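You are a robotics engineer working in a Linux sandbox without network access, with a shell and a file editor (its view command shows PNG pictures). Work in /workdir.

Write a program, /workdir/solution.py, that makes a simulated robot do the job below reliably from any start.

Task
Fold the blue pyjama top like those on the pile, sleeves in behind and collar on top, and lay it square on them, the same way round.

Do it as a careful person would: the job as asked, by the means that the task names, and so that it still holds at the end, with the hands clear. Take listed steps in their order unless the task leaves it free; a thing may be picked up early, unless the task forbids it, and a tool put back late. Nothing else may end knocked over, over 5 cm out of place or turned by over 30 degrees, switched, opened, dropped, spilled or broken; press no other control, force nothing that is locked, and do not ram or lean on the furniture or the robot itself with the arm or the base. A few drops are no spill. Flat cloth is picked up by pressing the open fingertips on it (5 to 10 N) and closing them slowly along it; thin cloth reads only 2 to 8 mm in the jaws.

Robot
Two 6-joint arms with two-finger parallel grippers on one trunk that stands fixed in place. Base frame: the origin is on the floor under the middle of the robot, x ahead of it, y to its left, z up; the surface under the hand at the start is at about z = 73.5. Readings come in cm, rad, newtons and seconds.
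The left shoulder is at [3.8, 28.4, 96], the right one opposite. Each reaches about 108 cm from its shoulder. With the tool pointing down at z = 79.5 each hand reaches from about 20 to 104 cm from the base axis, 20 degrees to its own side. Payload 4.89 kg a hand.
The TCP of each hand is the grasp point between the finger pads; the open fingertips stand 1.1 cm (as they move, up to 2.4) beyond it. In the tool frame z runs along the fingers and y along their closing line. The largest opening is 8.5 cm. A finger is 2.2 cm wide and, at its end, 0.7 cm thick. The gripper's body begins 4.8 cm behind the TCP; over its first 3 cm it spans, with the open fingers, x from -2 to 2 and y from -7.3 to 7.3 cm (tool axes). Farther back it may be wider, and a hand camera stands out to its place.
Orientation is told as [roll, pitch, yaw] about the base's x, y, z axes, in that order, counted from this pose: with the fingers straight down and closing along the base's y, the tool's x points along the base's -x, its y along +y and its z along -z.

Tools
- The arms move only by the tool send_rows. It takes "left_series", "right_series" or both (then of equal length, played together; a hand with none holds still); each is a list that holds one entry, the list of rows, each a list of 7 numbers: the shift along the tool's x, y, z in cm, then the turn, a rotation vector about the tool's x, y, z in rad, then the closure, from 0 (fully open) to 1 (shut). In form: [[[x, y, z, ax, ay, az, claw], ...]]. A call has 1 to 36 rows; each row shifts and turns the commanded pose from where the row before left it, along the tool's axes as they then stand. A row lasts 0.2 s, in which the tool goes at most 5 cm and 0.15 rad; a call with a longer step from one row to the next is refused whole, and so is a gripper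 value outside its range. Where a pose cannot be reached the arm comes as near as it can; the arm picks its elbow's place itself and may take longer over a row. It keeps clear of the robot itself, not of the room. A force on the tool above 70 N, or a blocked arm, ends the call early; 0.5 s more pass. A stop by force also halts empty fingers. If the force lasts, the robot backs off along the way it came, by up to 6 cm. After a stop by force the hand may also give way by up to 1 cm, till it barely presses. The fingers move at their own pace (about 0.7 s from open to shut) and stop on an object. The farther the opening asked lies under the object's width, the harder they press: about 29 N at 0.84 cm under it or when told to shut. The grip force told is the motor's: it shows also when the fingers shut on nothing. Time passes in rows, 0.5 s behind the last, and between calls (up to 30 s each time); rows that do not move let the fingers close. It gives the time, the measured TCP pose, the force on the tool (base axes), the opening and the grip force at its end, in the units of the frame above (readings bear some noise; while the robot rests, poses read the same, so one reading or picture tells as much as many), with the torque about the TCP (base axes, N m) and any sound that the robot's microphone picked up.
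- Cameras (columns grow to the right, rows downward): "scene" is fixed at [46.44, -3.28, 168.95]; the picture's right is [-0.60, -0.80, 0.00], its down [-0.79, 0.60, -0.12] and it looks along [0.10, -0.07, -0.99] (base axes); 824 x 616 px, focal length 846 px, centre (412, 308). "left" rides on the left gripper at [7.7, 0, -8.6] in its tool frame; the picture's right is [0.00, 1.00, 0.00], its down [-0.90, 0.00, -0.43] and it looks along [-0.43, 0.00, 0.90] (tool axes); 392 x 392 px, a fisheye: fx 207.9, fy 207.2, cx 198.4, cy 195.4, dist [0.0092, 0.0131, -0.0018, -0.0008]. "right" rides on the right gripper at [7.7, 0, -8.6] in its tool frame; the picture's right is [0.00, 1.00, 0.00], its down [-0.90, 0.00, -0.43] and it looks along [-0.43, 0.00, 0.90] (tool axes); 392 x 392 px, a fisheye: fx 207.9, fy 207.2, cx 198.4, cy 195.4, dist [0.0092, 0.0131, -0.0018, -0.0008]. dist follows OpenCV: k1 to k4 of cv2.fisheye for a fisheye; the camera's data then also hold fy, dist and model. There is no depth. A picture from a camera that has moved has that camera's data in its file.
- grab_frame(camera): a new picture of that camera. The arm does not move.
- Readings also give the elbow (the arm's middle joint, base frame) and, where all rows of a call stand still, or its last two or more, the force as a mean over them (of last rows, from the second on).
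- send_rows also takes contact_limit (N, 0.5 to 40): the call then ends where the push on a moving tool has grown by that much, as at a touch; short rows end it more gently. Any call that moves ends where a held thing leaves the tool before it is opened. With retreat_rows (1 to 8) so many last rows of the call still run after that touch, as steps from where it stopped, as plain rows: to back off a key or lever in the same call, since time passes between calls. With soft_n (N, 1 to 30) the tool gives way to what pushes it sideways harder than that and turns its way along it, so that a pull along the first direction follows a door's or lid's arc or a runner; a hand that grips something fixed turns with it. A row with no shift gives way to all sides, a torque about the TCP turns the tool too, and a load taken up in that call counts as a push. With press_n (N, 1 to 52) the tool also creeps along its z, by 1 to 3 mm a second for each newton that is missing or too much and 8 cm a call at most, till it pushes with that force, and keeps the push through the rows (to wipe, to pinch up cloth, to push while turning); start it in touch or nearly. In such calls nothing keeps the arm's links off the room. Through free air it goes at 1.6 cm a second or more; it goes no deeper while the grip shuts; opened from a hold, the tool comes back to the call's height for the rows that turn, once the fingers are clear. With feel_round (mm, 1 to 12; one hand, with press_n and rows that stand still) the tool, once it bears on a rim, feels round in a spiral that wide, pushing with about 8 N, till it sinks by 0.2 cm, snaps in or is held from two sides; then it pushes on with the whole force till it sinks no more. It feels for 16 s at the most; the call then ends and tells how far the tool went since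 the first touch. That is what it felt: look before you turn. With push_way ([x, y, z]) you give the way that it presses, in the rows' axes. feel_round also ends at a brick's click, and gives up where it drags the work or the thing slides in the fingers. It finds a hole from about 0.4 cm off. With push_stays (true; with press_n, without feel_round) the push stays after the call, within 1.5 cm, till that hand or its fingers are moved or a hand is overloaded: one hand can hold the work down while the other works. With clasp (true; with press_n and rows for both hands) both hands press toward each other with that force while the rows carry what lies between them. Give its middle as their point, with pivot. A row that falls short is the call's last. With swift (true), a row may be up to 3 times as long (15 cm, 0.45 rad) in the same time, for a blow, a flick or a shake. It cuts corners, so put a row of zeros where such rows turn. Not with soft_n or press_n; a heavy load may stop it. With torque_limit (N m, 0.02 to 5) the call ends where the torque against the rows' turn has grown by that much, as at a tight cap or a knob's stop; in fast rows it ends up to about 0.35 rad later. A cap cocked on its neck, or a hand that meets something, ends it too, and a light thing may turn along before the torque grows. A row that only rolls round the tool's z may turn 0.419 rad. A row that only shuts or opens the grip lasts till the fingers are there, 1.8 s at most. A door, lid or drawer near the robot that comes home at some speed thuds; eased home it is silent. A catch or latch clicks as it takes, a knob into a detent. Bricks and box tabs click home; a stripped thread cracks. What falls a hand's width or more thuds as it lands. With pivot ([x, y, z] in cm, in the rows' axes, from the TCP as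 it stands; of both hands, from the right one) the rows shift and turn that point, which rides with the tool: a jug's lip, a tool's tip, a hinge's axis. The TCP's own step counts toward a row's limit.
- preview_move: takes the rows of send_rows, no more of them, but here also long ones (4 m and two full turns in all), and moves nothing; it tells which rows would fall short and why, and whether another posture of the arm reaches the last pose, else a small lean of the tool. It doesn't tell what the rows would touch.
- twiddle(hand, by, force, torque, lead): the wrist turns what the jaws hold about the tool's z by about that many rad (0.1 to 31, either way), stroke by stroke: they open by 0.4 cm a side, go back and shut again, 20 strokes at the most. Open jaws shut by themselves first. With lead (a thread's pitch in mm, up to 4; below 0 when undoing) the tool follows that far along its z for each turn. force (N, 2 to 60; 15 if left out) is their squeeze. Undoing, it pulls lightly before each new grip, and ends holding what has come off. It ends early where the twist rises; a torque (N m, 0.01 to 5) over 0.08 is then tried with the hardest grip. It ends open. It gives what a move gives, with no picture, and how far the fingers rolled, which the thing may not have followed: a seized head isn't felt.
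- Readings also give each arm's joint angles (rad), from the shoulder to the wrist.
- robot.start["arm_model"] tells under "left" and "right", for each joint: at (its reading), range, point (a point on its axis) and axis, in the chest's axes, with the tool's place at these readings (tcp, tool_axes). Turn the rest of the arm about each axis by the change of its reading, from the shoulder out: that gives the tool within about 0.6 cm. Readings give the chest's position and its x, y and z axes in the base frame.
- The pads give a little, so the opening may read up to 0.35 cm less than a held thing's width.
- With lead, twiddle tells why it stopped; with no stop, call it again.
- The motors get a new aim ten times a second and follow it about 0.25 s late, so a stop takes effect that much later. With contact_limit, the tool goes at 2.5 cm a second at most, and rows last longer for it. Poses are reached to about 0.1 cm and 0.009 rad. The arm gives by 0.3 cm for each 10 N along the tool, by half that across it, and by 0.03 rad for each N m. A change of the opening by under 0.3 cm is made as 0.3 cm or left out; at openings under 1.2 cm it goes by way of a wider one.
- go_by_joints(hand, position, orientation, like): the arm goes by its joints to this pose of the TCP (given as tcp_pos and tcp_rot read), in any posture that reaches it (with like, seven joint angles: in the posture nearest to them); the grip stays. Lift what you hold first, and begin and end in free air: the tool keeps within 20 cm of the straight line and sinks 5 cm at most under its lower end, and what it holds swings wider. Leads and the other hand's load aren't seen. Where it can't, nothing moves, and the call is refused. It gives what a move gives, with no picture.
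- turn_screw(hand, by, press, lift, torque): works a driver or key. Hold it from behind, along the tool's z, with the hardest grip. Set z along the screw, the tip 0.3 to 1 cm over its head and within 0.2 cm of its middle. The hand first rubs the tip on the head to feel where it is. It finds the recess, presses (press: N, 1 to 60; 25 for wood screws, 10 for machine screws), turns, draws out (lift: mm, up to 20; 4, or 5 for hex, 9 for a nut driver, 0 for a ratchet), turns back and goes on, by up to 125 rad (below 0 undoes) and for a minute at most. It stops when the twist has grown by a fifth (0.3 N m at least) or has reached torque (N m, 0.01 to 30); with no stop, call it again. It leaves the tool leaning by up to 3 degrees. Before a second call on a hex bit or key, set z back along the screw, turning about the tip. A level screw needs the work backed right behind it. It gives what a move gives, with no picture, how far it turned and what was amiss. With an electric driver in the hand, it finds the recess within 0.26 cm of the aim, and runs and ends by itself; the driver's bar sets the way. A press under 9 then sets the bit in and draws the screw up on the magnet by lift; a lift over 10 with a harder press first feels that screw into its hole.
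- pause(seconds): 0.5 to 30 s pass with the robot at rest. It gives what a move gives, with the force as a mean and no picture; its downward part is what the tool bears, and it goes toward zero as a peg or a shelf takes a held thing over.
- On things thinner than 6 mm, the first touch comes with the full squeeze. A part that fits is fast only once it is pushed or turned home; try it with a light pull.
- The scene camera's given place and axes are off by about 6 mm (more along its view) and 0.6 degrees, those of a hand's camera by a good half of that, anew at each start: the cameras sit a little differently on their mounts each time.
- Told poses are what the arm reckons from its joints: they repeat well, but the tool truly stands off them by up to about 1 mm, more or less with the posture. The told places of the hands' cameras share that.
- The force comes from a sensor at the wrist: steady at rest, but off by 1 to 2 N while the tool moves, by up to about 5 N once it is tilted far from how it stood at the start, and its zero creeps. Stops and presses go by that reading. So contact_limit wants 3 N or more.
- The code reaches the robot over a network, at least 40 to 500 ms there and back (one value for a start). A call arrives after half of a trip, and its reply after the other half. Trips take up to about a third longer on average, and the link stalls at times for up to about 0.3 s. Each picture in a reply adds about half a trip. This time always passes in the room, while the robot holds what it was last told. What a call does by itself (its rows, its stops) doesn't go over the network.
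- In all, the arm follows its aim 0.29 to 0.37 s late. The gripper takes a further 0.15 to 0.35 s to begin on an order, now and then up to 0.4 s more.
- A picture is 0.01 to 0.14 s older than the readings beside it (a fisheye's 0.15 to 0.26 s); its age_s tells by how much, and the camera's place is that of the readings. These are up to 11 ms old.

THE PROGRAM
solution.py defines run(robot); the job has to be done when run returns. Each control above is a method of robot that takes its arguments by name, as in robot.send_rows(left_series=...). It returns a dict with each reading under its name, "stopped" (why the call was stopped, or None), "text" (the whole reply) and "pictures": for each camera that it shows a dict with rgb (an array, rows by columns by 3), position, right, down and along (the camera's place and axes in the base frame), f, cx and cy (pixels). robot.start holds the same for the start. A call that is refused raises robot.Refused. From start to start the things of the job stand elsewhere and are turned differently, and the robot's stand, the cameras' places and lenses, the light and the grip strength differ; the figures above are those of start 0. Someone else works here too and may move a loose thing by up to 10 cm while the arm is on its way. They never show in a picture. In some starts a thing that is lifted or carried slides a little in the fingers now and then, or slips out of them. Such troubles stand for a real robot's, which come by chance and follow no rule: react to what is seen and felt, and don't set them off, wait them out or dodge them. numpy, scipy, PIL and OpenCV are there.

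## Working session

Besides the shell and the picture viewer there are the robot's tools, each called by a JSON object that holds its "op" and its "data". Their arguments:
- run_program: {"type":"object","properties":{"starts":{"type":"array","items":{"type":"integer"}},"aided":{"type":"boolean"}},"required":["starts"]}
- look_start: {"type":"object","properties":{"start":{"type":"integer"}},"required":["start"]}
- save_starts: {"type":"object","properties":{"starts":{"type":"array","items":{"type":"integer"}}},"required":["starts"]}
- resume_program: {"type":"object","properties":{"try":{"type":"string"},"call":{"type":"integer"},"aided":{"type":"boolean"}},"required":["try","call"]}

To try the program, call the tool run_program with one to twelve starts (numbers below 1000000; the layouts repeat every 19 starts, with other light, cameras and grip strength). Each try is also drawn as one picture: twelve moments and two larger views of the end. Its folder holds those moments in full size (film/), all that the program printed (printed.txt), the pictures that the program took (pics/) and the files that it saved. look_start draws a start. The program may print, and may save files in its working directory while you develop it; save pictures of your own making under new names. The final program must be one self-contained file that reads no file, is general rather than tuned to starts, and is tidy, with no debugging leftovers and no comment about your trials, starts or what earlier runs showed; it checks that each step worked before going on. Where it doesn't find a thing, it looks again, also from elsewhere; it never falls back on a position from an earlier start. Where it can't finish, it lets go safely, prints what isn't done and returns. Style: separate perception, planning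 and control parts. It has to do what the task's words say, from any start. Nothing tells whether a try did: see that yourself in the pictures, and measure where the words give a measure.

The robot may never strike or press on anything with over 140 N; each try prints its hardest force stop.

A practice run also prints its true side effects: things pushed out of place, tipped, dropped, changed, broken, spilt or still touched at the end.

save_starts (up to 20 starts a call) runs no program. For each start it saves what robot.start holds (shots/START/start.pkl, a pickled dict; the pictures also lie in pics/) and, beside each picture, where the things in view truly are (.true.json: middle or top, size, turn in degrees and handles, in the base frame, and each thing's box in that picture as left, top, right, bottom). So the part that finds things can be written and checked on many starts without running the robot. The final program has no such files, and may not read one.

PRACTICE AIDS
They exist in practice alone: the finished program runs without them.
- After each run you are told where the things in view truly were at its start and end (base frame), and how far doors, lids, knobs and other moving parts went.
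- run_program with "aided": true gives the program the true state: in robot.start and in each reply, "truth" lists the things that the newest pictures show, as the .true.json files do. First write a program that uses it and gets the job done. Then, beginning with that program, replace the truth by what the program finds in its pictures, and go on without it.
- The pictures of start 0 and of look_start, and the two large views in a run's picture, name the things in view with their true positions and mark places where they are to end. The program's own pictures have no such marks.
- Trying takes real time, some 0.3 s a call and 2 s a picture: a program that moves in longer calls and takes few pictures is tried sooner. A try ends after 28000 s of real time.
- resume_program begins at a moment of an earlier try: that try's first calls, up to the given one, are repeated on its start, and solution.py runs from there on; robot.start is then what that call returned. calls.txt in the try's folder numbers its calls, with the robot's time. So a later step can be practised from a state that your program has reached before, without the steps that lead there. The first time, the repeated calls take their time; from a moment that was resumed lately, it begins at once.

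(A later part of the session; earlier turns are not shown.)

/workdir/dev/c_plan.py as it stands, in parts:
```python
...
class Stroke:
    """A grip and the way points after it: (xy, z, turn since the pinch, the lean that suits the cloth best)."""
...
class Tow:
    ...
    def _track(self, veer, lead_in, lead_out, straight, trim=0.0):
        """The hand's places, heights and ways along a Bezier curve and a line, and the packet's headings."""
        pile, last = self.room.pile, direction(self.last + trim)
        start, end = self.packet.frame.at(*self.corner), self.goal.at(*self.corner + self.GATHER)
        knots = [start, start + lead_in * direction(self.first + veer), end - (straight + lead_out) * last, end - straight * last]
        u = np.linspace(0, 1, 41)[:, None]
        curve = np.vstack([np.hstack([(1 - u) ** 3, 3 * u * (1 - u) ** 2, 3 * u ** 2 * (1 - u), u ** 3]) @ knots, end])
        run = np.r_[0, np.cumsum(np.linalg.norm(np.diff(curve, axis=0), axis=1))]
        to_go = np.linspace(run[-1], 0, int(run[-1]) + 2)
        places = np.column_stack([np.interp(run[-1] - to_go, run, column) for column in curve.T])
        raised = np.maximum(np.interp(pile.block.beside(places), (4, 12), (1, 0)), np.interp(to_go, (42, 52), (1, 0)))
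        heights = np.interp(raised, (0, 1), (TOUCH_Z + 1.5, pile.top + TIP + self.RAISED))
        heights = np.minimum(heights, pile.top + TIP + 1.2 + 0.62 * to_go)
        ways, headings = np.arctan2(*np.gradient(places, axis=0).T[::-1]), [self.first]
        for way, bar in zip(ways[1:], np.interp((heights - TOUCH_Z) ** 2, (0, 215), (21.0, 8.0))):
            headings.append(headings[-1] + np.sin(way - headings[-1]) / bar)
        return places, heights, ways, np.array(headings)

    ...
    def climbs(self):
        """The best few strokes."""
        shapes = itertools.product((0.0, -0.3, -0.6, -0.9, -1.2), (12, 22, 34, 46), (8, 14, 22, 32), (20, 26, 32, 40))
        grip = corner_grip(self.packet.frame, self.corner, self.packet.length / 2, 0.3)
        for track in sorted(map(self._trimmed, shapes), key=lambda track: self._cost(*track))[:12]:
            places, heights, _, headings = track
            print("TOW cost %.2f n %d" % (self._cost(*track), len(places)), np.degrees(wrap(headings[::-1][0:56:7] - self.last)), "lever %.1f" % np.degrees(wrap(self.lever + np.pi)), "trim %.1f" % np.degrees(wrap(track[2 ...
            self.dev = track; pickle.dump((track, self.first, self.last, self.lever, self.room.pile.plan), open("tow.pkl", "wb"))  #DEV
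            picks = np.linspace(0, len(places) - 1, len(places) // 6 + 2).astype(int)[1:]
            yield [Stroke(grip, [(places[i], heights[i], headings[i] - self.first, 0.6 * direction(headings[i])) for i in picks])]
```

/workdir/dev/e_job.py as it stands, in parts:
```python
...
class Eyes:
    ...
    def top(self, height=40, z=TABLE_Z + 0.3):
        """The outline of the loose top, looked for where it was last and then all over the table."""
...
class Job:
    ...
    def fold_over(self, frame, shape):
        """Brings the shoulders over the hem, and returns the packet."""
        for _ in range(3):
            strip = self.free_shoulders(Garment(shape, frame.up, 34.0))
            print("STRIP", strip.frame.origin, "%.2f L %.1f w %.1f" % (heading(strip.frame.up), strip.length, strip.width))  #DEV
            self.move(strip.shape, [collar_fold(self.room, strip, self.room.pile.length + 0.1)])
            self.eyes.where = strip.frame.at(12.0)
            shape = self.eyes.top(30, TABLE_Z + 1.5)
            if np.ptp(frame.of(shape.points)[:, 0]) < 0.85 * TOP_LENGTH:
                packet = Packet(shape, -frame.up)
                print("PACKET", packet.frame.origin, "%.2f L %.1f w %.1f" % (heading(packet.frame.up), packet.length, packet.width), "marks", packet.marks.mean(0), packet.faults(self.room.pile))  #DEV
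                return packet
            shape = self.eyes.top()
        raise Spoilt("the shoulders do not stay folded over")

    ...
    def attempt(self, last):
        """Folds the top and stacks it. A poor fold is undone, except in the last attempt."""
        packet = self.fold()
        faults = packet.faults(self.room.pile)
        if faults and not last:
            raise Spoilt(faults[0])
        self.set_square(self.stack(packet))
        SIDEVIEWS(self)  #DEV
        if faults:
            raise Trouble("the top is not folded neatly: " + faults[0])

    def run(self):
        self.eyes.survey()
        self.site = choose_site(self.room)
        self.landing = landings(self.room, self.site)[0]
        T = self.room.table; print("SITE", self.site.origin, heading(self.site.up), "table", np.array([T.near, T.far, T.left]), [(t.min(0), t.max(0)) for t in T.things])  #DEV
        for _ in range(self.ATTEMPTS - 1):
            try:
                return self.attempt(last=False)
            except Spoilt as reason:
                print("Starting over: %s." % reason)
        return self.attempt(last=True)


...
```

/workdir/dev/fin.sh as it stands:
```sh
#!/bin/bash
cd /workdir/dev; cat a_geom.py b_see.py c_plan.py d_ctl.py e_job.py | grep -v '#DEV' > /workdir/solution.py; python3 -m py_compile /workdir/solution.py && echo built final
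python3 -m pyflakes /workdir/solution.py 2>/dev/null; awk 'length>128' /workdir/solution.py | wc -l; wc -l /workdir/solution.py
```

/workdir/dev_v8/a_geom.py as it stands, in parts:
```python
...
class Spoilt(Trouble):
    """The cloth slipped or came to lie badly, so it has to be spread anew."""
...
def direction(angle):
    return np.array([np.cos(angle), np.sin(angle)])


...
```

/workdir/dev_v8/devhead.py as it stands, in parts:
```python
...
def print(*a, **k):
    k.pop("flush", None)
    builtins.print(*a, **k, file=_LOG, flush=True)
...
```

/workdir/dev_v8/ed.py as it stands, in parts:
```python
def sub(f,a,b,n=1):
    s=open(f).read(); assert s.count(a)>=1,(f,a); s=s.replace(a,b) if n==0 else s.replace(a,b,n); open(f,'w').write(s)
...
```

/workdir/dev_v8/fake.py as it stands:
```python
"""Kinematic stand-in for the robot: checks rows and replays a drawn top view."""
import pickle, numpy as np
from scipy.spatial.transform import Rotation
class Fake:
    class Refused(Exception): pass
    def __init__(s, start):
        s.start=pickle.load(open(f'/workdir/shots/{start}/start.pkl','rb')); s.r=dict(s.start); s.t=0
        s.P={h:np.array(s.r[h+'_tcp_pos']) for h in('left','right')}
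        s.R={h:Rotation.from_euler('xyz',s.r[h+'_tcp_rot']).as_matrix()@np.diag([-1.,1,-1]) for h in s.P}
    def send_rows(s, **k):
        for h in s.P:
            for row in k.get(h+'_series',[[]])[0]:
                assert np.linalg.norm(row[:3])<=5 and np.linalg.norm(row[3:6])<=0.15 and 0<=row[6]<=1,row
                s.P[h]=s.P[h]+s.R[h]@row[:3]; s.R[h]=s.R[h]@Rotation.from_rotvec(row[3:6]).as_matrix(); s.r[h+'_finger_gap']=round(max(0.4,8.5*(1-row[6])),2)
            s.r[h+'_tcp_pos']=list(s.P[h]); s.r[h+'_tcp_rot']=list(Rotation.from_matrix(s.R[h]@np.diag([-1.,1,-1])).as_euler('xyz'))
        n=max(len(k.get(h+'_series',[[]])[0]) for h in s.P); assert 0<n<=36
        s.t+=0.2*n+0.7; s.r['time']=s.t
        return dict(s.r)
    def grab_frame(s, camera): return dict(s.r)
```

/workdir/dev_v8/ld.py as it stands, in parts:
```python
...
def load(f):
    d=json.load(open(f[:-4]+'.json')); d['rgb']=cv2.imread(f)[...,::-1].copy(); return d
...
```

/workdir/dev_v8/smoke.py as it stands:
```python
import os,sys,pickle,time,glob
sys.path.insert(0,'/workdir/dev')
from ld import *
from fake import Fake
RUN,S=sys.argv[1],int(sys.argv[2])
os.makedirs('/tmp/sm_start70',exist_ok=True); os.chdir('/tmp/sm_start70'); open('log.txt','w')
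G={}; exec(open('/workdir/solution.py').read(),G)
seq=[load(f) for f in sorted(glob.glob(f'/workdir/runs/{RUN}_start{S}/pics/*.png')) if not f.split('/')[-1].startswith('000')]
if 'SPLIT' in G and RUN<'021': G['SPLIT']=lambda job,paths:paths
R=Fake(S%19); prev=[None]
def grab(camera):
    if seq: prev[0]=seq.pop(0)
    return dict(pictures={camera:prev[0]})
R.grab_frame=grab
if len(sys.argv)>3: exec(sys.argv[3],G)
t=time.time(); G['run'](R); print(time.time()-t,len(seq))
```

```bash
cd /workdir/dev; cat > e10.py <<'EOF'
from ed import *
sub('c_plan.py','''        knots = [start, start + lead_in * direction(self.first + veer), end - (straight + lead_out) * last, end - straight * last]
''','''        knots = [start, start + lead_in * direction(self.first + veer),
                 end - (straight + lead_out) * last, end - straight * last]
''')
sub('c_plan.py','''            yield [Stroke(grip, [(places[i], heights[i], headings[i] - self.first, 0.6 * direction(headings[i])) for i in picks])]''',
'''            yield [Stroke(grip, [(places[i], heights[i], headings[i] - self.first, 0.6 * direction(headings[i]))
                                 for i in picks])]''')
sub('e_job.py','''                return packet
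            shape = self.eyes.top()
        raise Spoilt("the shoulders''','''                if len(packet.marks) < 5:
                    raise Spoilt("the front of the folded top is not on top")
                return packet
            shape = self.eyes.top()
        raise Spoilt("the shoulders''')
sub('e_job.py','''            except Spoilt as reason:
                print("Starting''','''            except (Spoilt, Missed) as reason:
                print("Starting''')
EOF
PYTHONPATH=. python3 e10.py; ./fin.sh; python3 smoke.py 024 125 | tail -3
```

```text
built final
0
1601 /workdir/solution.py
15.666127443313599 2
```

{"op": "run_program", "data": {"starts": [150,151,152,153,154,155,156,157,158,159,160,161]}}

```text
start 150: the program ran to its end; ended at 238 s after 105 calls; force stops 0; side effects: none; picture: runs/025_start150/film.png
truly, at the start (base frame, cm): blue pyjama top middle [65.8, -14.7, 77.0], its own corners (two of the hem, then the upper outer ends) [[67.3, -19.1, 73.8], [67.1, -14.9, 73.6], [72.0, -8.7, 73.6], [56.1, -18.6, 73.6]], the middle of its top edge [63.4, -9.7, 74.1], 20% lying open; folded pyjama top middle [55.1, -51.1, 76.6], turned -92.0 degrees; folded pyjama top middle [54.9, -51.0, 74.5], turned -95.0 degrees
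truly, at the end (base frame, cm): blue pyjama top middle [54.0, -50.9, 78.9], its own corners (two of the hem, then the upper outer ends) [[61.9, -47.2, 78.6], [60.8, -55.9, 79.0], [55.9, -51.6, 78.5], [56.4, -48.1, 78.2]], the middle of its top edge [65.7, -50.1, 77.8], 30% lying open; folded pyjama top middle [55.1, -51.1, 76.6], turned -92.0 degrees; folded pyjama top middle [54.9, -51.0, 74.5], turned -95.0 degrees

start 151: the program ran to its end; ended at 293 s after 127 calls; force stops 0; side effects: none; picture: runs/025_start151/film.png
truly, at the start (base frame, cm): blue pyjama top middle [60.8, -42.9, 77.0], its own corners (two of the hem, then the upper outer ends) [[60.8, -47.6, 73.8], [62.0, -43.6, 73.6], [68.5, -39.2, 73.6], [50.4, -43.7, 73.6]], the middle of its top edge [60.0, -37.5, 74.1], 21% lying open; grey paperback book middle [93.0, 17.0, 105.5], turned -84.0 degrees; front half of the grey paperback book middle [93.0, 17.0, 106.4], turned to -0.0 degrees (shut 0.0, open 180.0); cover of the grey paperback book middle [93.0, 17.0, 106.9], turned to -0.0 degrees (shut 0.0, open 180.0)
truly, at the end (base frame, cm): blue pyjama top middle [68.5, -93.5, 78.9], its own corners (two of the hem, then the upper outer ends) [[75.0, -88.6, 78.4], [75.3, -99.0, 78.4], [70.3, -94.3, 79.4], [73.7, -93.9, 79.7]], the middle of its top edge [80.1, -90.8, 77.8], 31% lying open
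truly, parts that move: front half of the grey paperback book turns from 0 (shut) to 180 (open) degrees: -0 at the start, -0 to -0 on the way, -0 at the end; cover of the grey paperback book turns from 0 (shut) to 180 (open) degrees: -0 at the start, -0 to -0 on the way, -0 at the end

start 152: the program ran to its end; ended at 280 s after 104 calls; force stops 0; side effects: none; picture: runs/025_start152/film.png
truly, at the start (base frame, cm): blue pyjama top middle [66.6, -9.2, 77.0], its own corners (two of the hem, then the upper outer ends) [[67.8, -13.6, 73.8], [67.9, -9.5, 73.6], [73.1, -3.5, 73.6], [56.7, -12.6, 73.6]], the middle of its top edge [64.4, -4.1, 74.1], 21% lying open; folded pyjama top middle [72.1, -53.5, 76.6], turned -80.0 degrees; folded pyjama top middle [72.0, -52.6, 74.5], turned -82.0 degrees
truly, at the end (base frame, cm): blue pyjama top middle [70.9, -54.4, 78.9], its own corners (two of the hem, then the upper outer ends) [[77.2, -48.8, 78.9], [77.6, -54.5, 78.6], [74.0, -52.7, 78.5], [72.4, -55.6, 79.1]], the middle of its top edge [82.5, -51.8, 77.8], 29% lying open

start 153: the program ran to its end; ended at 346 s after 154 calls; force stops 0; side effects: none; picture: runs/025_start153/film.png
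truly, at the start (base frame, cm): blue pyjama top middle [52.8, -21.9, 77.0], its own corners (two of the hem, then the upper outer ends) [[54.0, -26.4, 73.8], [54.1, -22.2, 73.6], [59.3, -16.3, 73.6], [42.9, -25.3, 73.6]], the middle of its top edge [50.6, -16.8, 74.2], 21% lying open; folded pyjama top middle [45.9, -68.9, 76.6], turned -99.0 degrees; folded pyjama top middle [45.7, -69.1, 74.5], turned -101.0 degrees; laundry tub middle [83.7, 4.0, 75.7], turned -86.0 degrees
truly, at the end (base frame, cm): blue pyjama top middle [44.2, -68.8, 78.8], its own corners (two of the hem, then the upper outer ends) [[51.6, -65.8, 78.6], [49.6, -72.8, 78.5], [47.2, -66.1, 78.5], [48.7, -57.7, 75.3]], the middle of its top edge [56.4, -71.7, 77.8], 32% lying open

start 154: the program ran to its end; ended at 289 s after 123 calls; force stops 0; side effects: none; picture: runs/025_start154/film.png
truly, at the start (base frame, cm): blue pyjama top middle [49.9, -2.9, 77.0], its own corners (two of the hem, then the upper outer ends) [[51.0, -7.4, 73.8], [51.2, -3.2, 73.6], [56.5, 2.6, 73.6], [40.0, -6.2, 73.6]], the middle of its top edge [47.8, 2.2, 74.1], 21% lying open; folded pyjama top middle [49.4, -60.1, 76.6], turned -67.0 degrees; folded pyjama top middle [49.1, -59.9, 74.5], turned -69.0 degrees; laundry tub middle [83.7, 14.0, 75.7], turned -86.0 degrees; cover of the grey paperback book middle [83.0, 47.0, 106.9], turned to -0.0 degrees (shut 0.0, open 180.0); front half of the grey paperback book middle [83.0, 47.0, 106.4], turned to -0.0 degrees (shut 0.0, open 180.0); grey paperback book middle [83.0, 47.0, 105.5], turned -84.0 degrees
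truly, at the end (base frame, cm): blue pyjama top middle [48.8, -60.9, 78.9], its own corners (two of the hem, then the upper outer ends) [[54.8, -53.8, 78.6], [56.6, -60.8, 78.8], [51.4, -56.5, 78.1], [54.3, -60.9, 79.1]], the middle of its top edge [60.0, -57.2, 77.8], 31% lying open; folded pyjama top middle [49.4, -60.1, 76.6], turned -67.0 degrees; folded pyjama top middle [49.1, -59.9, 74.5], turned -69.0 degrees
truly, parts that move: cover of the grey paperback book turns from 0 (shut) to 180 (open) degrees: -0 at the start, -0 to -0 on the way, -0 at the end; front half of the grey paperback book turns from 0 (shut) to 180 (open) degrees: -0 at the start, -0 to -0 on the way, -0 at the end

start 155: the program ran to its end; ended at 353 s after 151 calls; force stops 0; side effects: none; picture: runs/025_start155/film.png
truly, at the start (base frame, cm): blue pyjama top middle [51.9, -14.5, 77.0], its own corners (two of the hem, then the upper outer ends) [[54.2, -18.5, 73.8], [53.2, -14.4, 73.6], [56.6, -7.4, 73.6], [43.3, -20.4, 73.6]], the middle of its top edge [48.4, -10.2, 74.1], 21% lying open; folded pyjama top middle [50.8, -61.0, 76.6], turned -88.0 degrees; folded pyjama top middle [50.7, -60.6, 74.5], turned -91.0 degrees; front half of the grey paperback book middle [83.0, 37.0, 106.4], turned to -0.0 degrees (shut 0.0, open 180.0); grey paperback book middle [83.0, 37.0, 105.5], turned -84.0 degrees; cover of the grey paperback book middle [83.0, 37.0, 106.9], turned to -0.0 degrees (shut 0.0, open 180.0); laundry tub middle [83.7, 4.0, 75.7], turned -86.0 degrees
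truly, at the end (base frame, cm): blue pyjama top middle [50.4, -61.9, 79.0], its own corners (two of the hem, then the upper outer ends) [[58.2, -59.0, 78.6], [57.5, -64.9, 78.5], [51.9, -64.9, 78.5], [53.8, -63.1, 79.8]], the middle of its top edge [62.0, -62.7, 77.8], 30% lying open; folded pyjama top middle [50.8, -61.0, 76.6], turned -88.0 degrees
truly, parts that move: front half of the grey paperback book turns from 0 (shut) to 180 (open) degrees: -0 at the start, -0 to -0 on the way, -0 at the end; cover of the grey paperback book turns from 0 (shut) to 180 (open) degrees: -0 at the start, -0 to -0 on the way, -0 at the end

start 156: the program ran to its end; ended at 285 s after 110 calls; force stops 0; side effects: none; picture: runs/025_start156/film.png
truly, at the start (base frame, cm): blue pyjama top middle [45.9, -20.6, 77.0], its own corners (two of the hem, then the upper outer ends) [[47.4, -25.0, 73.8], [47.2, -20.9, 73.6], [52.1, -14.7, 73.6], [36.2, -24.5, 73.6]], the middle of its top edge [43.5, -15.7, 74.2], 21% lying open; folded pyjama top middle [46.7, -79.8, 76.6], turned -60.0 degrees; folded pyjama top middle [46.3, -79.9, 74.5], turned -62.0 degrees; cover of the grey paperback book middle [78.0, 32.0, 106.9], turned to -0.0 degrees (shut 0.0, open 180.0); front half of the grey paperback book middle [78.0, 32.0, 106.4], turned to -0.0 degrees (shut 0.0, open 180.0); grey paperback book middle [78.0, 32.0, 105.5], turned -84.0 degrees
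truly, at the end (base frame, cm): blue pyjama top middle [46.5, -80.6, 78.9], its own corners (two of the hem, then the upper outer ends) [[51.9, -73.0, 78.6], [54.8, -80.7, 78.4], [50.0, -84.9, 78.5], [48.8, -80.1, 79.2]], the middle of its top edge [56.4, -75.0, 77.8], 30% lying open; cover of the grey paperback book middle [78.0, 32.0, 106.9], turned to -0.0 degrees (shut 0.0, open 180.0); front half of the grey paperback book middle [78.0, 32.0, 106.4], turned to -0.0 degrees (shut 0.0, open 180.0); grey paperback book middle [78.0, 32.0, 105.5], turned -84.0 degrees
truly, parts that move: cover of the grey paperback book turns from 0 (shut) to 180 (open) degrees: -0 at the start, -0 to -0 on the way, -0 at the end; front half of the grey paperback book turns from 0 (shut) to 180 (open) degrees: -0 at the start, -0 to -0 on the way, -0 at the end

start 157: the program ran to its end; ended at 322 s after 120 calls; force stops 0; side effects: none; picture: runs/025_start157/film.png
truly, at the start (base frame, cm): blue pyjama top middle [54.9, -13.7, 77.0], its own corners (two of the hem, then the upper outer ends) [[53.8, -18.2, 73.8], [55.9, -14.6, 73.6], [63.3, -11.9, 73.6], [44.6, -11.9, 73.6]], the middle of its top edge [55.4, -8.2, 74.2], 21% lying open; folded pyjama top middle [53.1, -62.0, 76.6], turned -87.0 degrees; folded pyjama top middle [53.0, -61.6, 74.5], turned -90.0 degrees; laundry tub middle [88.7, 9.0, 75.7], turned -86.0 degrees
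truly, at the end (base frame, cm): blue pyjama top middle [52.0, -62.6, 79.0], its own corners (two of the hem, then the upper outer ends) [[59.1, -58.3, 78.6], [58.9, -64.8, 79.0], [53.7, -63.1, 78.4], [56.5, -64.8, 80.1]], the middle of its top edge [63.6, -62.2, 77.8], 30% lying open

start 158: the program ran to its end; ended at 909 s after 362 calls; force stops 0; side effects: none; picture: runs/025_start158/film.png
truly, at the start (base frame, cm): blue pyjama top middle [39.0, -4.5, 77.0], its own corners (two of the hem, then the upper outer ends) [[39.7, -9.1, 73.8], [40.2, -5.0, 73.6], [46.0, 0.3, 73.6], [28.8, -6.9, 73.6]], the middle of its top edge [37.3, 0.7, 74.2], 21% lying open; laundry tub middle [73.7, 14.0, 75.7], turned -86.0 degrees; grey paperback book middle [73.0, 47.0, 105.5], turned -84.0 degrees; front half of the grey paperback book middle [73.0, 47.0, 106.4], turned to -0.0 degrees (shut 0.0, open 180.0); cover of the grey paperback book middle [73.0, 47.0, 106.9], turned to -0.0 degrees (shut 0.0, open 180.0); folded pyjama top middle [39.9, -67.0, 76.6], turned -88.0 degrees
truly, at the end (base frame, cm): blue pyjama top middle [40.0, -30.3, 74.2], its own corners (two of the hem, then the upper outer ends) [[46.9, -50.9, 74.8], [26.2, -43.4, 75.9], [25.8, -15.4, 74.5], [61.5, -28.8, 73.6]], the middle of its top edge [44.7, -12.2, 73.7], 78% lying open; cover of the grey paperback book middle [73.0, 47.0, 106.9], turned to -0.0 degrees (shut 0.0, open 180.0); front half of the grey paperback book middle [73.0, 47.0, 106.4], turned to -0.0 degrees (shut 0.0, open 180.0); grey paperback book middle [73.0, 47.0, 105.5], turned -84.0 degrees
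truly, parts that move: front half of the grey paperback book turns from 0 (shut) to 180 (open) degrees: -0 at the start, -0 to -0 on the way, -0 at the end; cover of the grey paperback book turns from 0 (shut) to 180 (open) degrees: -0 at the start, -0 to -0 on the way, -0 at the end
Starting over: its front is not all on top.
Not done: the top could not be spread flat.

start 159: the program ran to its end; ended at 262 s after 112 calls; force stops 0; side effects: none; picture: runs/025_start159/film.png
truly, at the start (base frame, cm): blue pyjama top middle [56.4, -27.3, 77.0], its own corners (two of the hem, then the upper outer ends) [[56.7, -31.9, 73.8], [57.6, -27.8, 73.6], [63.7, -22.9, 73.6], [46.0, -28.9, 73.6]], the middle of its top edge [55.1, -21.9, 74.1], 21% lying open; laundry tub middle [83.7, -6.0, 75.7], turned -86.0 degrees; grey paperback book middle [83.0, 27.0, 105.5], turned -84.0 degrees; front half of the grey paperback book middle [83.0, 27.0, 106.4], turned to -0.0 degrees (shut 0.0, open 180.0); cover of the grey paperback book middle [83.0, 27.0, 106.9], turned to -0.0 degrees (shut 0.0, open 180.0); folded pyjama top middle [53.9, -78.8, 76.6], turned -84.0 degrees; folded pyjama top middle [53.9, -78.1, 74.5], turned -87.0 degrees
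truly, at the end (base frame, cm): blue pyjama top middle [53.4, -79.5, 79.1], its own corners (two of the hem, then the upper outer ends) [[61.7, -73.4, 79.2], [59.5, -81.6, 78.4], [55.3, -83.7, 78.6], [56.3, -80.8, 80.2]], the middle of its top edge [64.4, -78.1, 77.8], 30% lying open
truly, parts that move: front half of the grey paperback book turns from 0 (shut) to 180 (open) degrees: -0 at the start, -0 to -0 on the way, -0 at the end; cover of the grey paperback book turns from 0 (shut) to 180 (open) degrees: -0 at the start, -0 to -0 on the way, -0 at the end

start 160: the program ran to its end; ended at 255 s after 101 calls; force stops 0; side effects: none; picture: runs/025_start160/film.png
truly, at the start (base frame, cm): blue pyjama top middle [57.6, -18.6, 77.0], its own corners (two of the hem, then the upper outer ends) [[58.4, -23.2, 73.8], [58.8, -19.1, 73.6], [64.6, -13.7, 73.6], [47.4, -21.1, 73.6]], the middle of its top edge [55.9, -13.4, 74.1], 20% lying open; folded pyjama top middle [54.3, -74.3, 76.6], turned -122.0 degrees; folded pyjama top middle [54.1, -73.5, 74.5], turned -125.0 degrees; grey paperback book middle [88.0, 32.0, 105.5], turned -84.0 degrees; laundry tub middle [88.7, -1.0, 75.7], turned -86.0 degrees; front half of the grey paperback book middle [88.0, 32.0, 106.4], turned to -0.0 degrees (shut 0.0, open 180.0); cover of the grey paperback book middle [88.0, 32.0, 106.9], turned to -0.0 degrees (shut 0.0, open 180.0)
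truly, at the end (base frame, cm): blue pyjama top middle [52.6, -74.4, 78.8], its own corners (two of the hem, then the upper outer ends) [[60.7, -74.2, 78.5], [56.0, -79.4, 78.5], [57.8, -73.9, 78.2], [55.0, -77.7, 78.8]], the middle of its top edge [63.2, -81.8, 77.7], 33% lying open
truly, parts that move: front half of the grey paperback book turns from 0 (shut) to 180 (open) degrees: -0 at the start, -0 to -0 on the way, -0 at the end; cover of the grey paperback book turns from 0 (shut) to 180 (open) degrees: -0 at the start, -0 to -0 on the way, -0 at the end

start 161: the program ran to its end; ended at 695 s after 283 calls; force stops 0; side effects: none; picture: runs/025_start161/film.png
truly, at the start (base frame, cm): blue pyjama top middle [48.9, -7.7, 77.0], its own corners (two of the hem, then the upper outer ends) [[50.5, -12.1, 73.8], [50.2, -7.9, 73.6], [54.9, -1.6, 73.6], [39.4, -11.9, 73.6]], the middle of its top edge [46.3, -2.8, 74.2], 20% lying open; folded pyjama top middle [56.1, -63.2, 76.6], turned -108.0 degrees; folded pyjama top middle [55.9, -62.7, 74.5], turned -111.0 degrees
truly, at the end (base frame, cm): blue pyjama top middle [55.1, -63.9, 78.9], its own corners (two of the hem, then the upper outer ends) [[61.9, -62.8, 78.5], [60.7, -67.9, 78.7], [59.4, -65.8, 78.1], [62.2, -64.4, 78.5]], the middle of its top edge [66.6, -68.2, 77.8], 31% lying open; cover of the grey paperback book middle [78.0, 42.0, 106.9], turned to -0.0 degrees (shut 0.0, open 180.0); front half of the grey paperback book middle [78.0, 42.0, 106.4], turned to -0.0 degrees (shut 0.0, open 180.0); grey paperback book middle [78.0, 42.0, 105.5], turned -84.0 degrees
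truly, parts that move: cover of the grey paperback book turns from 0 (shut) to 180 (open) degrees: -0 at the start, -0 to -0 on the way, -0 at the end; front half of the grey paperback book turns from 0 (shut) to 180 (open) degrees: -0 at the start, -0 to -0 on the way, -0 at the end
Starting over: its front is not all on top.
```

```bash
cd /workdir/dev; cp ../solution.py /workdir/sol_025.py; cat ld.py sheet.py; ls ../runs/025_start153/pics | grep png | tr '\n' ' '; head -30 ../runs/025_start153/calls.txt; cat ../runs/025_start153/printed.txt
```

```text
import json,glob,cv2,numpy as np
def load(f):
    d=json.load(open(f[:-4]+'.json')); d['rgb']=cv2.imread(f)[...,::-1].copy(); return d
def survey(s):
    d=glob.glob(f'/workdir/runs/01[23]_start{s}')[0]
    fs=[f for f in sorted(glob.glob(d+'/pics/*.png')) if not f.split('/')[-1].startswith('000')]
    return dict(zip(['L','R','S','H','P0','P1','P2','H2'],map(load,fs)))
import sys, glob, cv2, numpy as np
def sheet(files, out, cols=4, w=480, labels=None):
    ims=[]
    for i,f in enumerate(files):
        a=cv2.imread(f) if isinstance(f,str) else f
        h=int(w*0.75) if any(isinstance(g,str) and 'scene' in g for g in files) else int(w*a.shape[0]/a.shape[1])
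        s=min(w/a.shape[1],h/a.shape[0]); a=cv2.resize(a,None,fx=s,fy=s,interpolation=cv2.INTER_AREA if s<1 else cv2.INTER_CUBIC)
        c=np.zeros((h,w,3),np.uint8); c[:a.shape[0],:a.shape[1]]=a[:h,:w]
        lab=labels[i] if labels else (f.split('start')[-1].replace('/pics/',' ').replace('.png','') if isinstance(f,str) else '')
        cv2.putText(c,lab,(4,16),0,0.5,(0,0,255),1,cv2.LINE_AA); ims.append(c)
    H=max(i.shape[0] for i in ims); ims=[np.pad(i,((0,H-i.shape[0]),(0,0),(0,0))) for i in ims]
    while len(ims)%cols: ims.append(ims[0]*0)
    cv2.imwrite(out,np.vstack([np.hstack(ims[i:i+cols]) for i in range(0,len(ims),cols)]))
if __name__=='__main__':
    cols,w=int(sys.argv[1]),int(sys.argv[2])
    sheet(sys.argv[3:],'/workdir/v/a.jpg',cols,w)
000_left.png 000_right.png 000_scene.png 002_left.png 003_right.png 006_right.png 008_right.png 011_right.png 013_right.png 016_right.png 018_right.png 021_right.png 024_right.png 027_right.png 051_right.png 054_right.png 066_right.png 068_right.png 078_right.png 081_right.png 091_right.png 093_right.png 103_right.png 105_right.png 115_right.png 117_right.png 126_right.png 129_right.png 138_right.png 140_right.png 149_right.png 152_right.png 161_right.png 163_right.png 165_right.png 176_right.png 178_right.png 188_right.png 1 2.5 s send_rows
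2 2.6 s grab_frame
3 2.7 s grab_frame
4 8.0 s send_rows
5 8.1 s grab_frame
6 10.7 s send_rows
7 10.7 s grab_frame
8 14.1 s send_rows
9 14.2 s grab_frame
10 19.0 s send_rows
11 19.1 s grab_frame
12 25.7 s send_rows
13 25.7 s grab_frame
14 29.6 s send_rows
15 29.7 s grab_frame
16 34.1 s send_rows
17 34.1 s grab_frame
18 39.7 s send_rows
19 39.8 s grab_frame
20 45.5 s send_rows
21 45.5 s grab_frame
22 49.4 s send_rows
23 50.7 s send_rows
24 56.6 s send_rows
25 59.7 s send_rows
26 60.6 s send_rows
27 61.5 s send_rows
28 62.5 s send_rows
29 63.4 s send_rows
30 64.3 s send_rows
```

View /workdir/runs/025_start153/film.png

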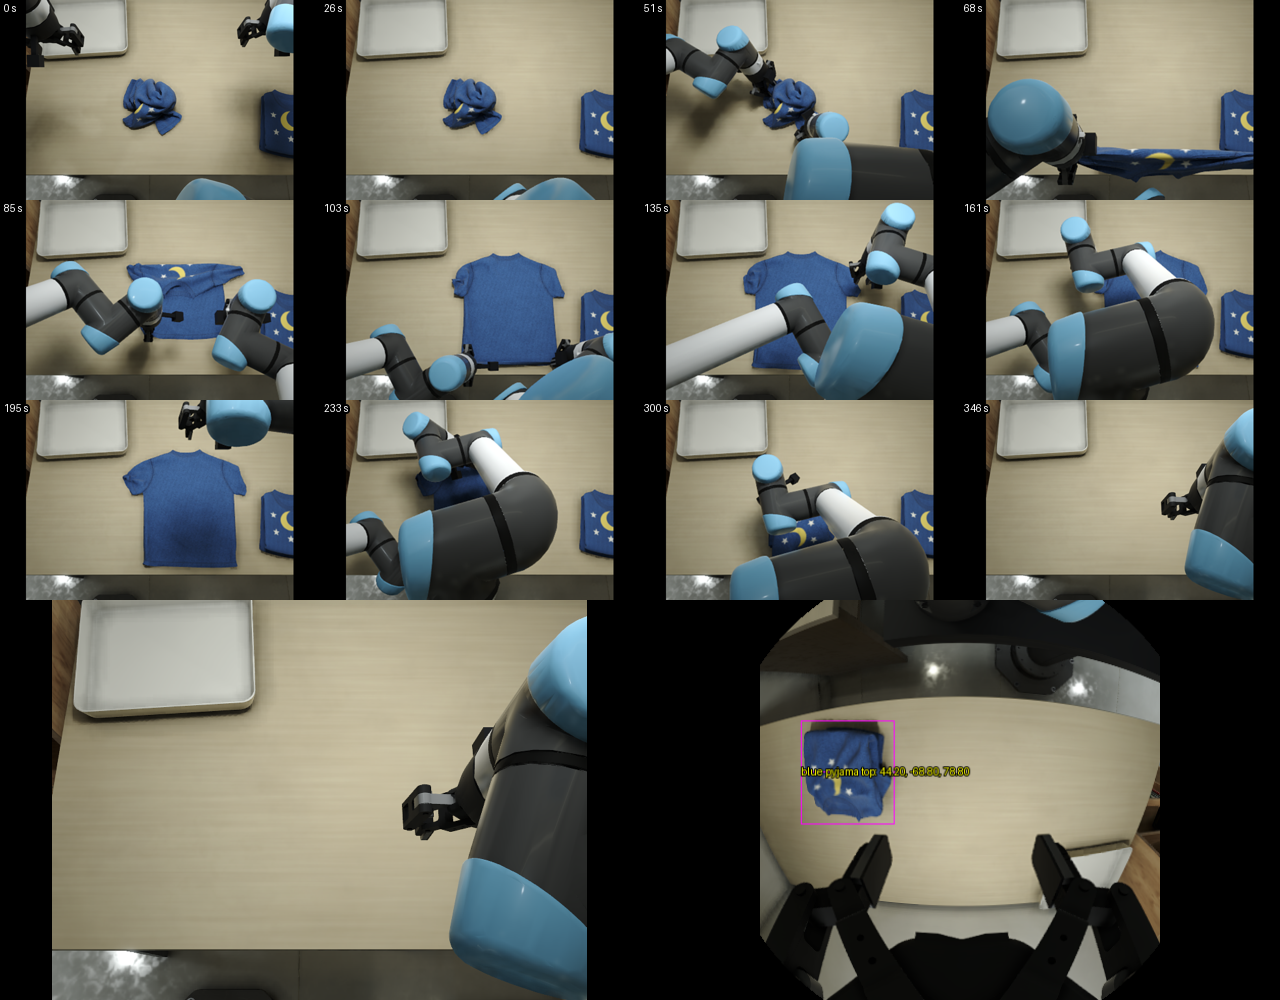

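```bash
cd /workdir/dev; cat > rp.py <<'EOF'
# rp.py RUN starts : replays a dev-free run's pictures through the dev build, writing log.txt and o_*.png into the run's folder
import os,sys,time,glob
sys.path.insert(0,'/workdir/dev')
from ld import *
from fake import Fake
from multiprocessing import Pool
RUN=sys.argv[1]
SRC=os.environ.get('SRC','/workdir/dev')
src=''.join(open(f'{SRC}/{f}').read() for f in 'a_geom.py devhead.py b_see.py c_plan.py d_ctl.py e_job.py'.split())
def go(S):
    d=f'/workdir/runs/{RUN}_start{S}'; os.chdir(d); open('log.txt','w')
    G={}; exec(src,G); G['SIDEVIEWS']=lambda job:None
    seq=[load(f) for f in sorted(glob.glob(d+'/pics/*.png')) if not f.split('/')[-1].startswith('000')]
    R=Fake(S%19)
    def grab(camera): return dict(pictures={camera:seq.pop(0)})
    R.grab_frame=grab
    try: G['run'](R)
    except Exception as e: return S,repr(e),len(seq)
    return S,'ok',len(seq)
if __name__=='__main__': print(Pool(8).map(go,list(map(int,sys.argv[2].split()))))
EOF
python3 rp.py 025 "150 151 152 153 154 155 156 157 158 159 160 161"; cd /workdir; for s in 150 151 152 153 154 155 156 157 158 159 160 161; do echo "== $s"; grep -E "^(FLAT|CRAMP|STRIP|INSET|PACKET|NUDGE|STACK|Start|Not|Try|Could|SITE)" runs/025_start$s/log.txt | cut -c1-150; done
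```

```text
[(150, 'ok', 0), (151, 'ok', 0), (152, 'ok', 0), (153, 'ok', 0), (154, 'ok', 0), (155, 'ok', 0), (156, 'ok', 0), (157, 'ok', 0), (158, 'ok', 0), (159, 'ok', 0), (160, 'ok', 0), (161, 'ok', 0)]
== 150
SITE [38.6 -6. ] 0.0 table [ 38.6 109.2  32.6] [(array([79.77, -3.46]), array([109.24,  32.25]))]
FLAT [ 49.65 -14.84] 0.01 L 28.5 w 30.8 flat 0.526 marks 2 [26.29 21.08] [ 24.41 -23.71]
FLAT [ 39.79 -17.29] -0.03 L 43.0 w 31.4 flat 0.954 marks 0 [30.12 23.01] [ 34.41 -19.27]
FLAT [38.44 -7.13] -0.01 L 43.0 w 31.6 flat 0.966 marks 0 [31.04 23.29] [ 29.48 -22.92]
STRIP [37.95 -7.49] -0.01 L 43.6 w 18.6
INSET 0.1 drawn 6.5
PACKET [63.73 -7.52] 3.12 L 22.8 w 19.8 marks [10.59  0.43] []
STACK union [-11.89 -10.18] [11.83 11.6 ] ('miss 1.1', array([-0.17, -0.62]), 'turn 2.5') over 2.2
== 151
SITE [ 37.6 -22. ] 0.0 table [ 38.6 108.4   3. ] [(array([ 79.63, -33.55]), array([108.48,   2.53]))]
FLAT [ 47.8  -31.58] -0.01 L 28.4 w 30.8 flat 0.519 marks 2 [26.8  20.44] [ 26.05 -24.57]
FLAT [ 38.84 -30.78] 0.02 L 42.5 w 31.0 flat 0.941 marks 0 [31.12 20.86] [ 35.05 -18.41]
FLAT [ 38.03 -22.54] -0.02 L 41.9 w 31.1 flat 0.934 marks 0 [33.25 20.07] [ 34.47 -19.12]
FLAT [ 39.72 -32.94] -0.04 L 42.5 w 31.0 flat 0.947 marks 0 [32.6  20.97] [ 33.12 -18.64]
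FLAT [ 38.72 -22.17] 0.02 L 42.6 w 31.2 flat 0.951 marks 0 [32.8  20.07] [ 31.31 -24.31]
STRIP [ 38.22 -22.68] -0.02 L 42.5 w 18.6
INSET 0.3 drawn 7.4
PACKET [ 63.82 -20.82] -3.06 L 23.4 w 20.2 marks [11.52  0.34] []
STACK union [-11.89 -10.37] [11.56 11.66] ('miss 1.4', array([-0.17, -0.69]), 'turn 3.5') over 2.2
== 152
SITE [38.4 -6. ] 0.0 table [ 38.4 108.4  33.2] [(array([79.8 , -3.46]), array([108.57,  32.82]))]
FLAT [ 50.4  -15.74] -0.01 L 27.4 w 30.9 flat 0.513 marks 3 [25.16 20.25] [ 24.3  -24.77]
FLAT [ 39.6 -16.7] 0.00 L 42.0 w 31.2 flat 0.934 marks 0 [31.62 20.27] [ 33.38 -19.13]
FLAT [39.  -7.5] -0.00 L 42.4 w 31.3 flat 0.954 marks 0 [34.59 20.51] [ 29.41 -24.49]
STRIP [38.56 -8.12] -0.01 L 42.8 w 18.0
INSET 0.0 drawn 6.5
PACKET [64.14 -8.45] -3.12 L 23.4 w 18.2 marks [10.94 -0.17] []
STACK union [-12.04 -10.18] [11.86  8.74] ('miss 1.4', array([-0.19, -1.23]), 'turn 0.8') over 0.8
== 153
SITE [ 30.6 -24. ] 0.0 table [28.6 98.2 22.6] [(array([ 69.53, -13.71]), array([97.77, 21.67]))]
FLAT [ 40.81 -32.87] 0.01 L 27.7 w 30.2 flat 0.500 marks 2 [26.9  19.51] [ 24.25 -23.08]
FLAT [ 30.28 -35.47] 0.01 L 42.3 w 30.8 flat 0.934 marks 0 [30.88 20.43] [ 34.99 -17.8 ]
FLAT [ 30.86 -25.13] -0.01 L 42.4 w 30.9 flat 0.952 marks 0 [31.47 21.13] [ 27.41 -21.32]
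FLAT [ 31.47 -35.46] -0.01 L 42.4 w 31.0 flat 0.954 marks 0 [31.46 21.26] [ 32.19 -19.33]
FLAT [ 31.11 -24.76] -0.01 L 42.5 w 31.0 flat 0.961 marks 0 [32.06 22.5 ] [ 31.71 -20.11]
FLAT [ 31.51 -35.11] -0.01 L 42.5 w 31.0 flat 0.963 marks 0 [31.44 23.45] [ 35.5 -18.7]
FLAT [ 30.81 -24.82] -0.00 L 42.8 w 31.0 flat 0.966 marks 0 [32.34 23.08] [ 34.82 -19.32]
STRIP [ 30.46 -25.03] -0.04 L 43.1 w 18.4
INSET 0.0 drawn 4.5
PACKET [ 54.01 -24.4 ] -3.09 L 23.8 w 19.2 marks [11.12 -0.46] []
STACK union [-12.64 -10.48] [12.04 11.94] ('miss 1.5', array([-0.75, -0.5 ]), 'turn 4.1') over 2.6
NUDGE [(2.1, array([1.6 , 7.62]), array([0.33, 0.71])), (2.8, array([ 1.6 , -7.62]), array([ 0.03, -0.19])), (2.7, array([18.26,  7.62]), array([ 1.51
STACK union [-11.99 -11.15] [11.29 11.09] ('miss 2.2', array([ 0.19, -2.05]), 'turn 0.9') over 1.8
== 154
SITE [ 32.8 -20. ] 0.09999999999999999 table [28.8 99.  32.8] [(array([70., -4.]), array([97.77, 31.41]))]
FLAT [ 43.97 -28.13] 0.01 L 28.9 w 31.1 flat 0.545 marks 2 [24.34 22.4 ] [ 27.1  -24.21]
FLAT [ 34.28 -31.22] 0.09 L 42.1 w 31.8 flat 0.917 marks 0 [31.26 19.63] [ 35.02 -17.87]
FLAT [ 32.   -20.06] 0.01 L 41.8 w 31.5 flat 0.931 marks 0 [31.37 21.61] [ 31.85 -19.79]
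FLAT [ 35.18 -31.33] 0.09 L 42.2 w 31.5 flat 0.944 marks 0 [31.37 22.63] [ 35.12 -18.47]
FLAT [ 33.57 -20.73] 0.10 L 42.0 w 31.6 flat 0.952 marks 0 [31.84 22.69] [ 30.78 -24.24]
STRIP [ 32.61 -20.95] 0.07 L 43.3 w 18.7
INSET 0.0 drawn 2.4
PACKET [ 53.99 -19.34] -3.03 L 23.2 w 18.8 marks [10.92  0.1 ] []
STACK union [-11.64 -11.  ] [11.52  9.64] ('miss 2.1', array([-0.46, -1.72]), 'turn -1.6') over 1.6
== 155
SITE [ 28.2 -14. ] 0.0 table [28.2 98.4 23. ] [(array([ 69.37, -13.92]), array([98.21, 22.32]))]
FLAT [ 39.8  -24.47] -0.00 L 27.6 w 30.9 flat 0.518 marks 2 [25.19 20.88] [ 26.01 -24.32]
FLAT [ 29.23 -25.31] 0.01 L 42.0 w 31.0 flat 0.929 marks 0 [33.44 20.47] [ 32.74 -18.12]
FLAT [ 28.74 -14.69] -0.06 L 42.1 w 31.4 flat 0.944 marks 0 [32.62 22.05] [ 32.45 -19.23]
FLAT [ 29.4  -25.24] -0.02 L 42.9 w 31.4 flat 0.951 marks 0 [32.65 23.54] [ 35.49 -18.22]
FLAT [ 28.79 -14.31] -0.00 L 43.2 w 31.2 flat 0.947 marks 0 [32.73 23.42] [ 34.67 -18.77]
FLAT [ 30.2  -24.93] -0.01 L 42.5 w 31.2 flat 0.956 marks 0 [32.08 23.77] [ 33.46 -19.01]
FLAT [ 28.79 -14.34] 0.00 L 43.2 w 31.2 flat 0.959 marks 0 [32.67 23.46] [ 30.56 -23.13]
CRAMP 1.3 [ 71.34 -14.98]
STRIP [ 26.83 -14.55] 0.00 L 42.4 w 18.1
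INSET 0.0 drawn 8.5
PACKET [ 53.01 -14.11] -3.09 L 23.0 w 18.7 marks [10.55 -0.35] []
STACK union [-11.37 -11.17] [11.88  9.41] ('miss 2.5', array([ 0.42, -1.63]), 'turn -4.2') over 1.8
== 156
SITE [ 24. -16.] 0.0 table [24.  93.6 17.2] [(array([ 64.75, -18.88]), array([93.29, 15.99]))]
FLAT [ 34.19 -25.46] -0.04 L 29.0 w 31.7 flat 0.548 marks 2 [26.45 21.62] [ 28.11 -24.55]
FLAT [ 24.55 -27.75] -0.02 L 43.4 w 32.0 flat 0.938 marks 0 [31.44 23.71] [ 35.18 -18.43]
FLAT [ 23.96 -16.05] -0.03 L 43.7 w 32.0 flat 0.942 marks 0 [31.34 23.61] [ 30.8  -24.43]
CRAMP 1.3 [ 67.55 -18.28]
STRIP [ 22.2  -15.95] -0.04 L 43.6 w 19.0
INSET 0.0 drawn 8.7
PACKET [ 50.3  -17.17] 3.11 L 22.7 w 19.6 marks [10.5   0.58] []
STACK union [-11.26 -10.7 ] [11.51  9.55] ('miss 1.9', array([ 0.13, -1.58]), 'turn -1.3') over 1.3
== 157
SITE [ 35. -20.] 0.09999999999999999 table [ 33.  104.2  28. ] [(array([74.38, -8.95]), array([104.48,  27.8 ]))]
FLAT [ 44.45 -28.54] 0.02 L 30.5 w 31.2 flat 0.580 marks 2 [26.4  20.58] [ 28.65 -23.48]
FLAT [ 36.26 -31.67] 0.12 L 42.1 w 31.2 flat 0.914 marks 0 [31.58 18.89] [ 34.6  -18.53]
FLAT [ 35.43 -20.53] 0.06 L 42.1 w 31.1 flat 0.941 marks 0 [31.71 19.51] [ 30.39 -22.29]
FLAT [ 37.01 -30.05] 0.07 L 42.1 w 31.3 flat 0.950 marks 0 [31.41 20.78] [ 29.97 -23.03]
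FLAT [ 35.76 -20.09] 0.07 L 42.2 w 31.1 flat 0.950 marks 0 [31.63 20.87] [ 30.78 -24.19]
STRIP [ 35.03 -21.03] 0.07 L 42.9 w 19.0
INSET 0.0 drawn 4.5
PACKET [ 58.43 -19.68] -3.10 L 23.7 w 18.8 marks [10.54  0.14] []
STACK union [-11.85 -10.65] [11.61  9.81] ('miss 1.6', array([ 0.05, -1.34]), 'turn -1.4') over 1.3
== 158
SITE [ 23.2 -18. ] 0.0 table [19.2 88.  33.2] [(array([59.49, -3.75]), array([87.82, 32.34]))]
FLAT [ 33.02 -26.54] 0.00 L 28.2 w 31.0 flat 0.522 marks 2 [26.45 20.45] [ 25.1  -23.95]
FLAT [ 23.53 -29.26] -0.05 L 42.6 w 31.9 flat 0.949 marks 0 [31.58 22.67] [ 35.02 -18.01]
FLAT [ 22.87 -19.2 ] -0.03 L 42.5 w 31.9 flat 0.957 marks 0 [32.05 22.98] [ 29.98 -21.31]
FLAT [ 23.67 -29.54] 0.01 L 42.5 w 31.9 flat 0.959 marks 0 [31.28 23.34] [ 31.01 -20.66]
FLAT [ 23.25 -18.45] -0.03 L 42.9 w 32.0 flat 0.959 marks 0 [32.34 23.12] [ 29.13 -21.38]
FLAT [ 24.   -29.29] -0.01 L 42.7 w 32.0 flat 0.958 marks 0 [31.93 23.27] [ 31.06 -21.14]
FLAT [ 23.05 -18.63] -0.02 L 42.9 w 31.8 flat 0.961 marks 0 [32.32 23.05] [ 30.41 -23.8 ]
STRIP [ 22.53 -18.53] -0.04 L 43.1 w 18.4
INSET 0.0 drawn 8.9
PACKET [ 50.41 -19.33] -3.05 L 22.5 w 19.4 marks [10.43  0.1 ] ['its front is not all on top']
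Starting over: its front is not all on top.
FLAT [ 32.75 -29.83] 0.09 L 29.5 w 29.8 flat 0.541 marks 0 [29.22 21.15] [ 27.11 -21.03]
FLAT [ 22.54 -30.21] 0.03 L 41.4 w 30.7 flat 0.884 marks 6 [30.15 16.13] [ 29.66 -20.68]
FLAT [ 35.01 -25.85] 0.08 L 38.2 w 39.4 flat 0.682 marks 0 [23.18 20.16] [ 26.3  -20.79]
FLAT [ 24.87 -28.97] -0.04 L 38.7 w 37.2 flat 0.703 marks 0 [24.13 18.65] [ 24.21 -19.59]
FLAT [ 30.43 -32.79] 0.18 L 33.2 w 30.4 flat 0.636 marks 0 [32.19 19.06] [ 26.27 -22.34]
FLAT [ 22.38 -30.33] 0.06 L 42.0 w 30.9 flat 0.901 marks 6 [36.06 17.74] [ 34.43 -18.62]
FLAT [ 34.94 -27.6 ] 0.14 L 35.2 w 37.4 flat 0.682 marks 0 [22.61 19.18] [ 27.06 -20.25]
Not done: the top could not be spread flat.
== 159
SITE [ 28.4 -16. ] 0.0 table [28.4 97.2 12.8] [(array([ 69.32, -23.93]), array([97.58, 12.09]))]
FLAT [ 38.42 -25.75] -0.00 L 28.6 w 30.4 flat 0.515 marks 2 [27.15 20.6 ] [ 27.22 -23.4 ]
FLAT [ 29.93 -28.19] 0.04 L 41.5 w 31.0 flat 0.920 marks 0 [31.92 22.79] [ 33.7  -18.13]
FLAT [ 29.51 -16.31] -0.05 L 41.9 w 31.1 flat 0.955 marks 0 [32.41 22.73] [ 29.7  -24.06]
CRAMP 1.5 [ 71.09 -19.74]
STRIP [ 27.31 -16.78] -0.06 L 41.9 w 18.6
INSET 0.0 drawn 8.7
PACKET [ 53.34 -18.71] 3.07 L 22.3 w 19.1 marks [10.17 -0.01] []
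STACK union [-11.04 -11.16] [10.91  9.77] ('miss 1.6', array([ 0.44, -1.12]), 'turn -2.3') over 1.8
== 160
SITE [ 34.2 -20. ] 0.0 table [ 34.2 103.2  17.6] [(array([ 74.29, -19.18]), array([103.42,  17.31]))]
FLAT [ 46.2  -30.42] 0.02 L 27.4 w 30.8 flat 0.517 marks 3 [25.57 20.37] [ 22.96 -25.19]
FLAT [ 35.4  -31.23] 0.02 L 42.5 w 31.0 flat 0.941 marks 0 [33.54 20.68] [ 34.5  -18.54]
FLAT [ 33.22 -20.8 ] -0.09 L 42.5 w 31.2 flat 0.965 marks 0 [32.64 23.22] [ 30.16 -22.99]
STRIP [ 32.72 -21.02] -0.11 L 43.0 w 18.6
INSET 0.2 drawn 8.0
PACKET [ 59.45 -24.58] 3.02 L 24.2 w 18.9 marks [11.87 -0.29] []
STACK union [-12.17 -11.28] [12.03  8.98] ('miss 2.2', array([ 0.05, -1.71]), 'turn -2.5') over 2.0
== 161
SITE [ 27.8 -24. ] 0.09999999999999999 table [23.8 93.4 27.8] [(array([64.48, -9.08]), array([92.97, 26.84]))]
FLAT [ 40.05 -27.34] 0.05 L 27.6 w 30.8 flat 0.526 marks 3 [23.3 20.5] [ 24.15 -22.58]
FLAT [ 28.46 -32.09] 0.10 L 42.3 w 31.6 flat 0.944 marks 0 [29.91 22.2 ] [ 34.04 -18.62]
FLAT [ 27.78 -24.7 ] 0.08 L 42.3 w 31.5 flat 0.960 marks 0 [30.72 22.29] [ 29.41 -23.55]
STRIP [ 27.24 -25.16] 0.03 L 42.8 w 19.0
INSET 0.0 drawn 4.4
PACKET [ 49.   -25.98] 3.07 L 23.2 w 19.2 marks [10.05 -0.62] ['its front is not all on top']
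Starting over: its front is not all on top.
FLAT [ 38.01 -33.08] 0.02 L 29.0 w 30.2 flat 0.536 marks 0 [25.97 25.3 ] [ 28.56 -19.77]
FLAT [ 28.69 -32.3 ] 0.09 L 41.2 w 30.8 flat 0.899 marks 6 [31.05 21.28] [ 30.07 -18.81]
FLAT [48.6 14.8] -1.55 L 42.9 w 30.2 flat 0.932 marks 0 [34.01 22.39] [ 33.83 -21.21]
FLAT [ 29.1  -32.52] 0.04 L 41.5 w 29.8 flat 0.854 marks 0 [32.75 19.78] [ 33.75 -18.89]
FLAT [ 26.76 -23.86] -0.04 L 42.1 w 30.5 flat 0.928 marks 0 [32.01 23.71] [ 34.41 -21.02]
FLAT [ 28.92 -33.  ] 0.17 L 42.1 w 30.5 flat 0.929 marks 0 [32.16 24.2 ] [ 34.84 -21.76]
FLAT [ 29.03 -24.49] 0.10 L 42.3 w 30.5 flat 0.934 marks 0 [33.64 22.81] [ 34.76 -21.72]
STRIP [ 28.69 -24.85] 0.08 L 42.7 w 18.7
INSET 0.0 drawn 3.1
PACKET [ 49.54 -24.6 ] -3.10 L 22.3 w 19.3 marks [9.97 0.16] []
STACK union [-11.42 -11.68] [11.77 10.54] ('miss 1.9', array([-0.32, -1.61]), 'turn -1.4') over 2.3
```

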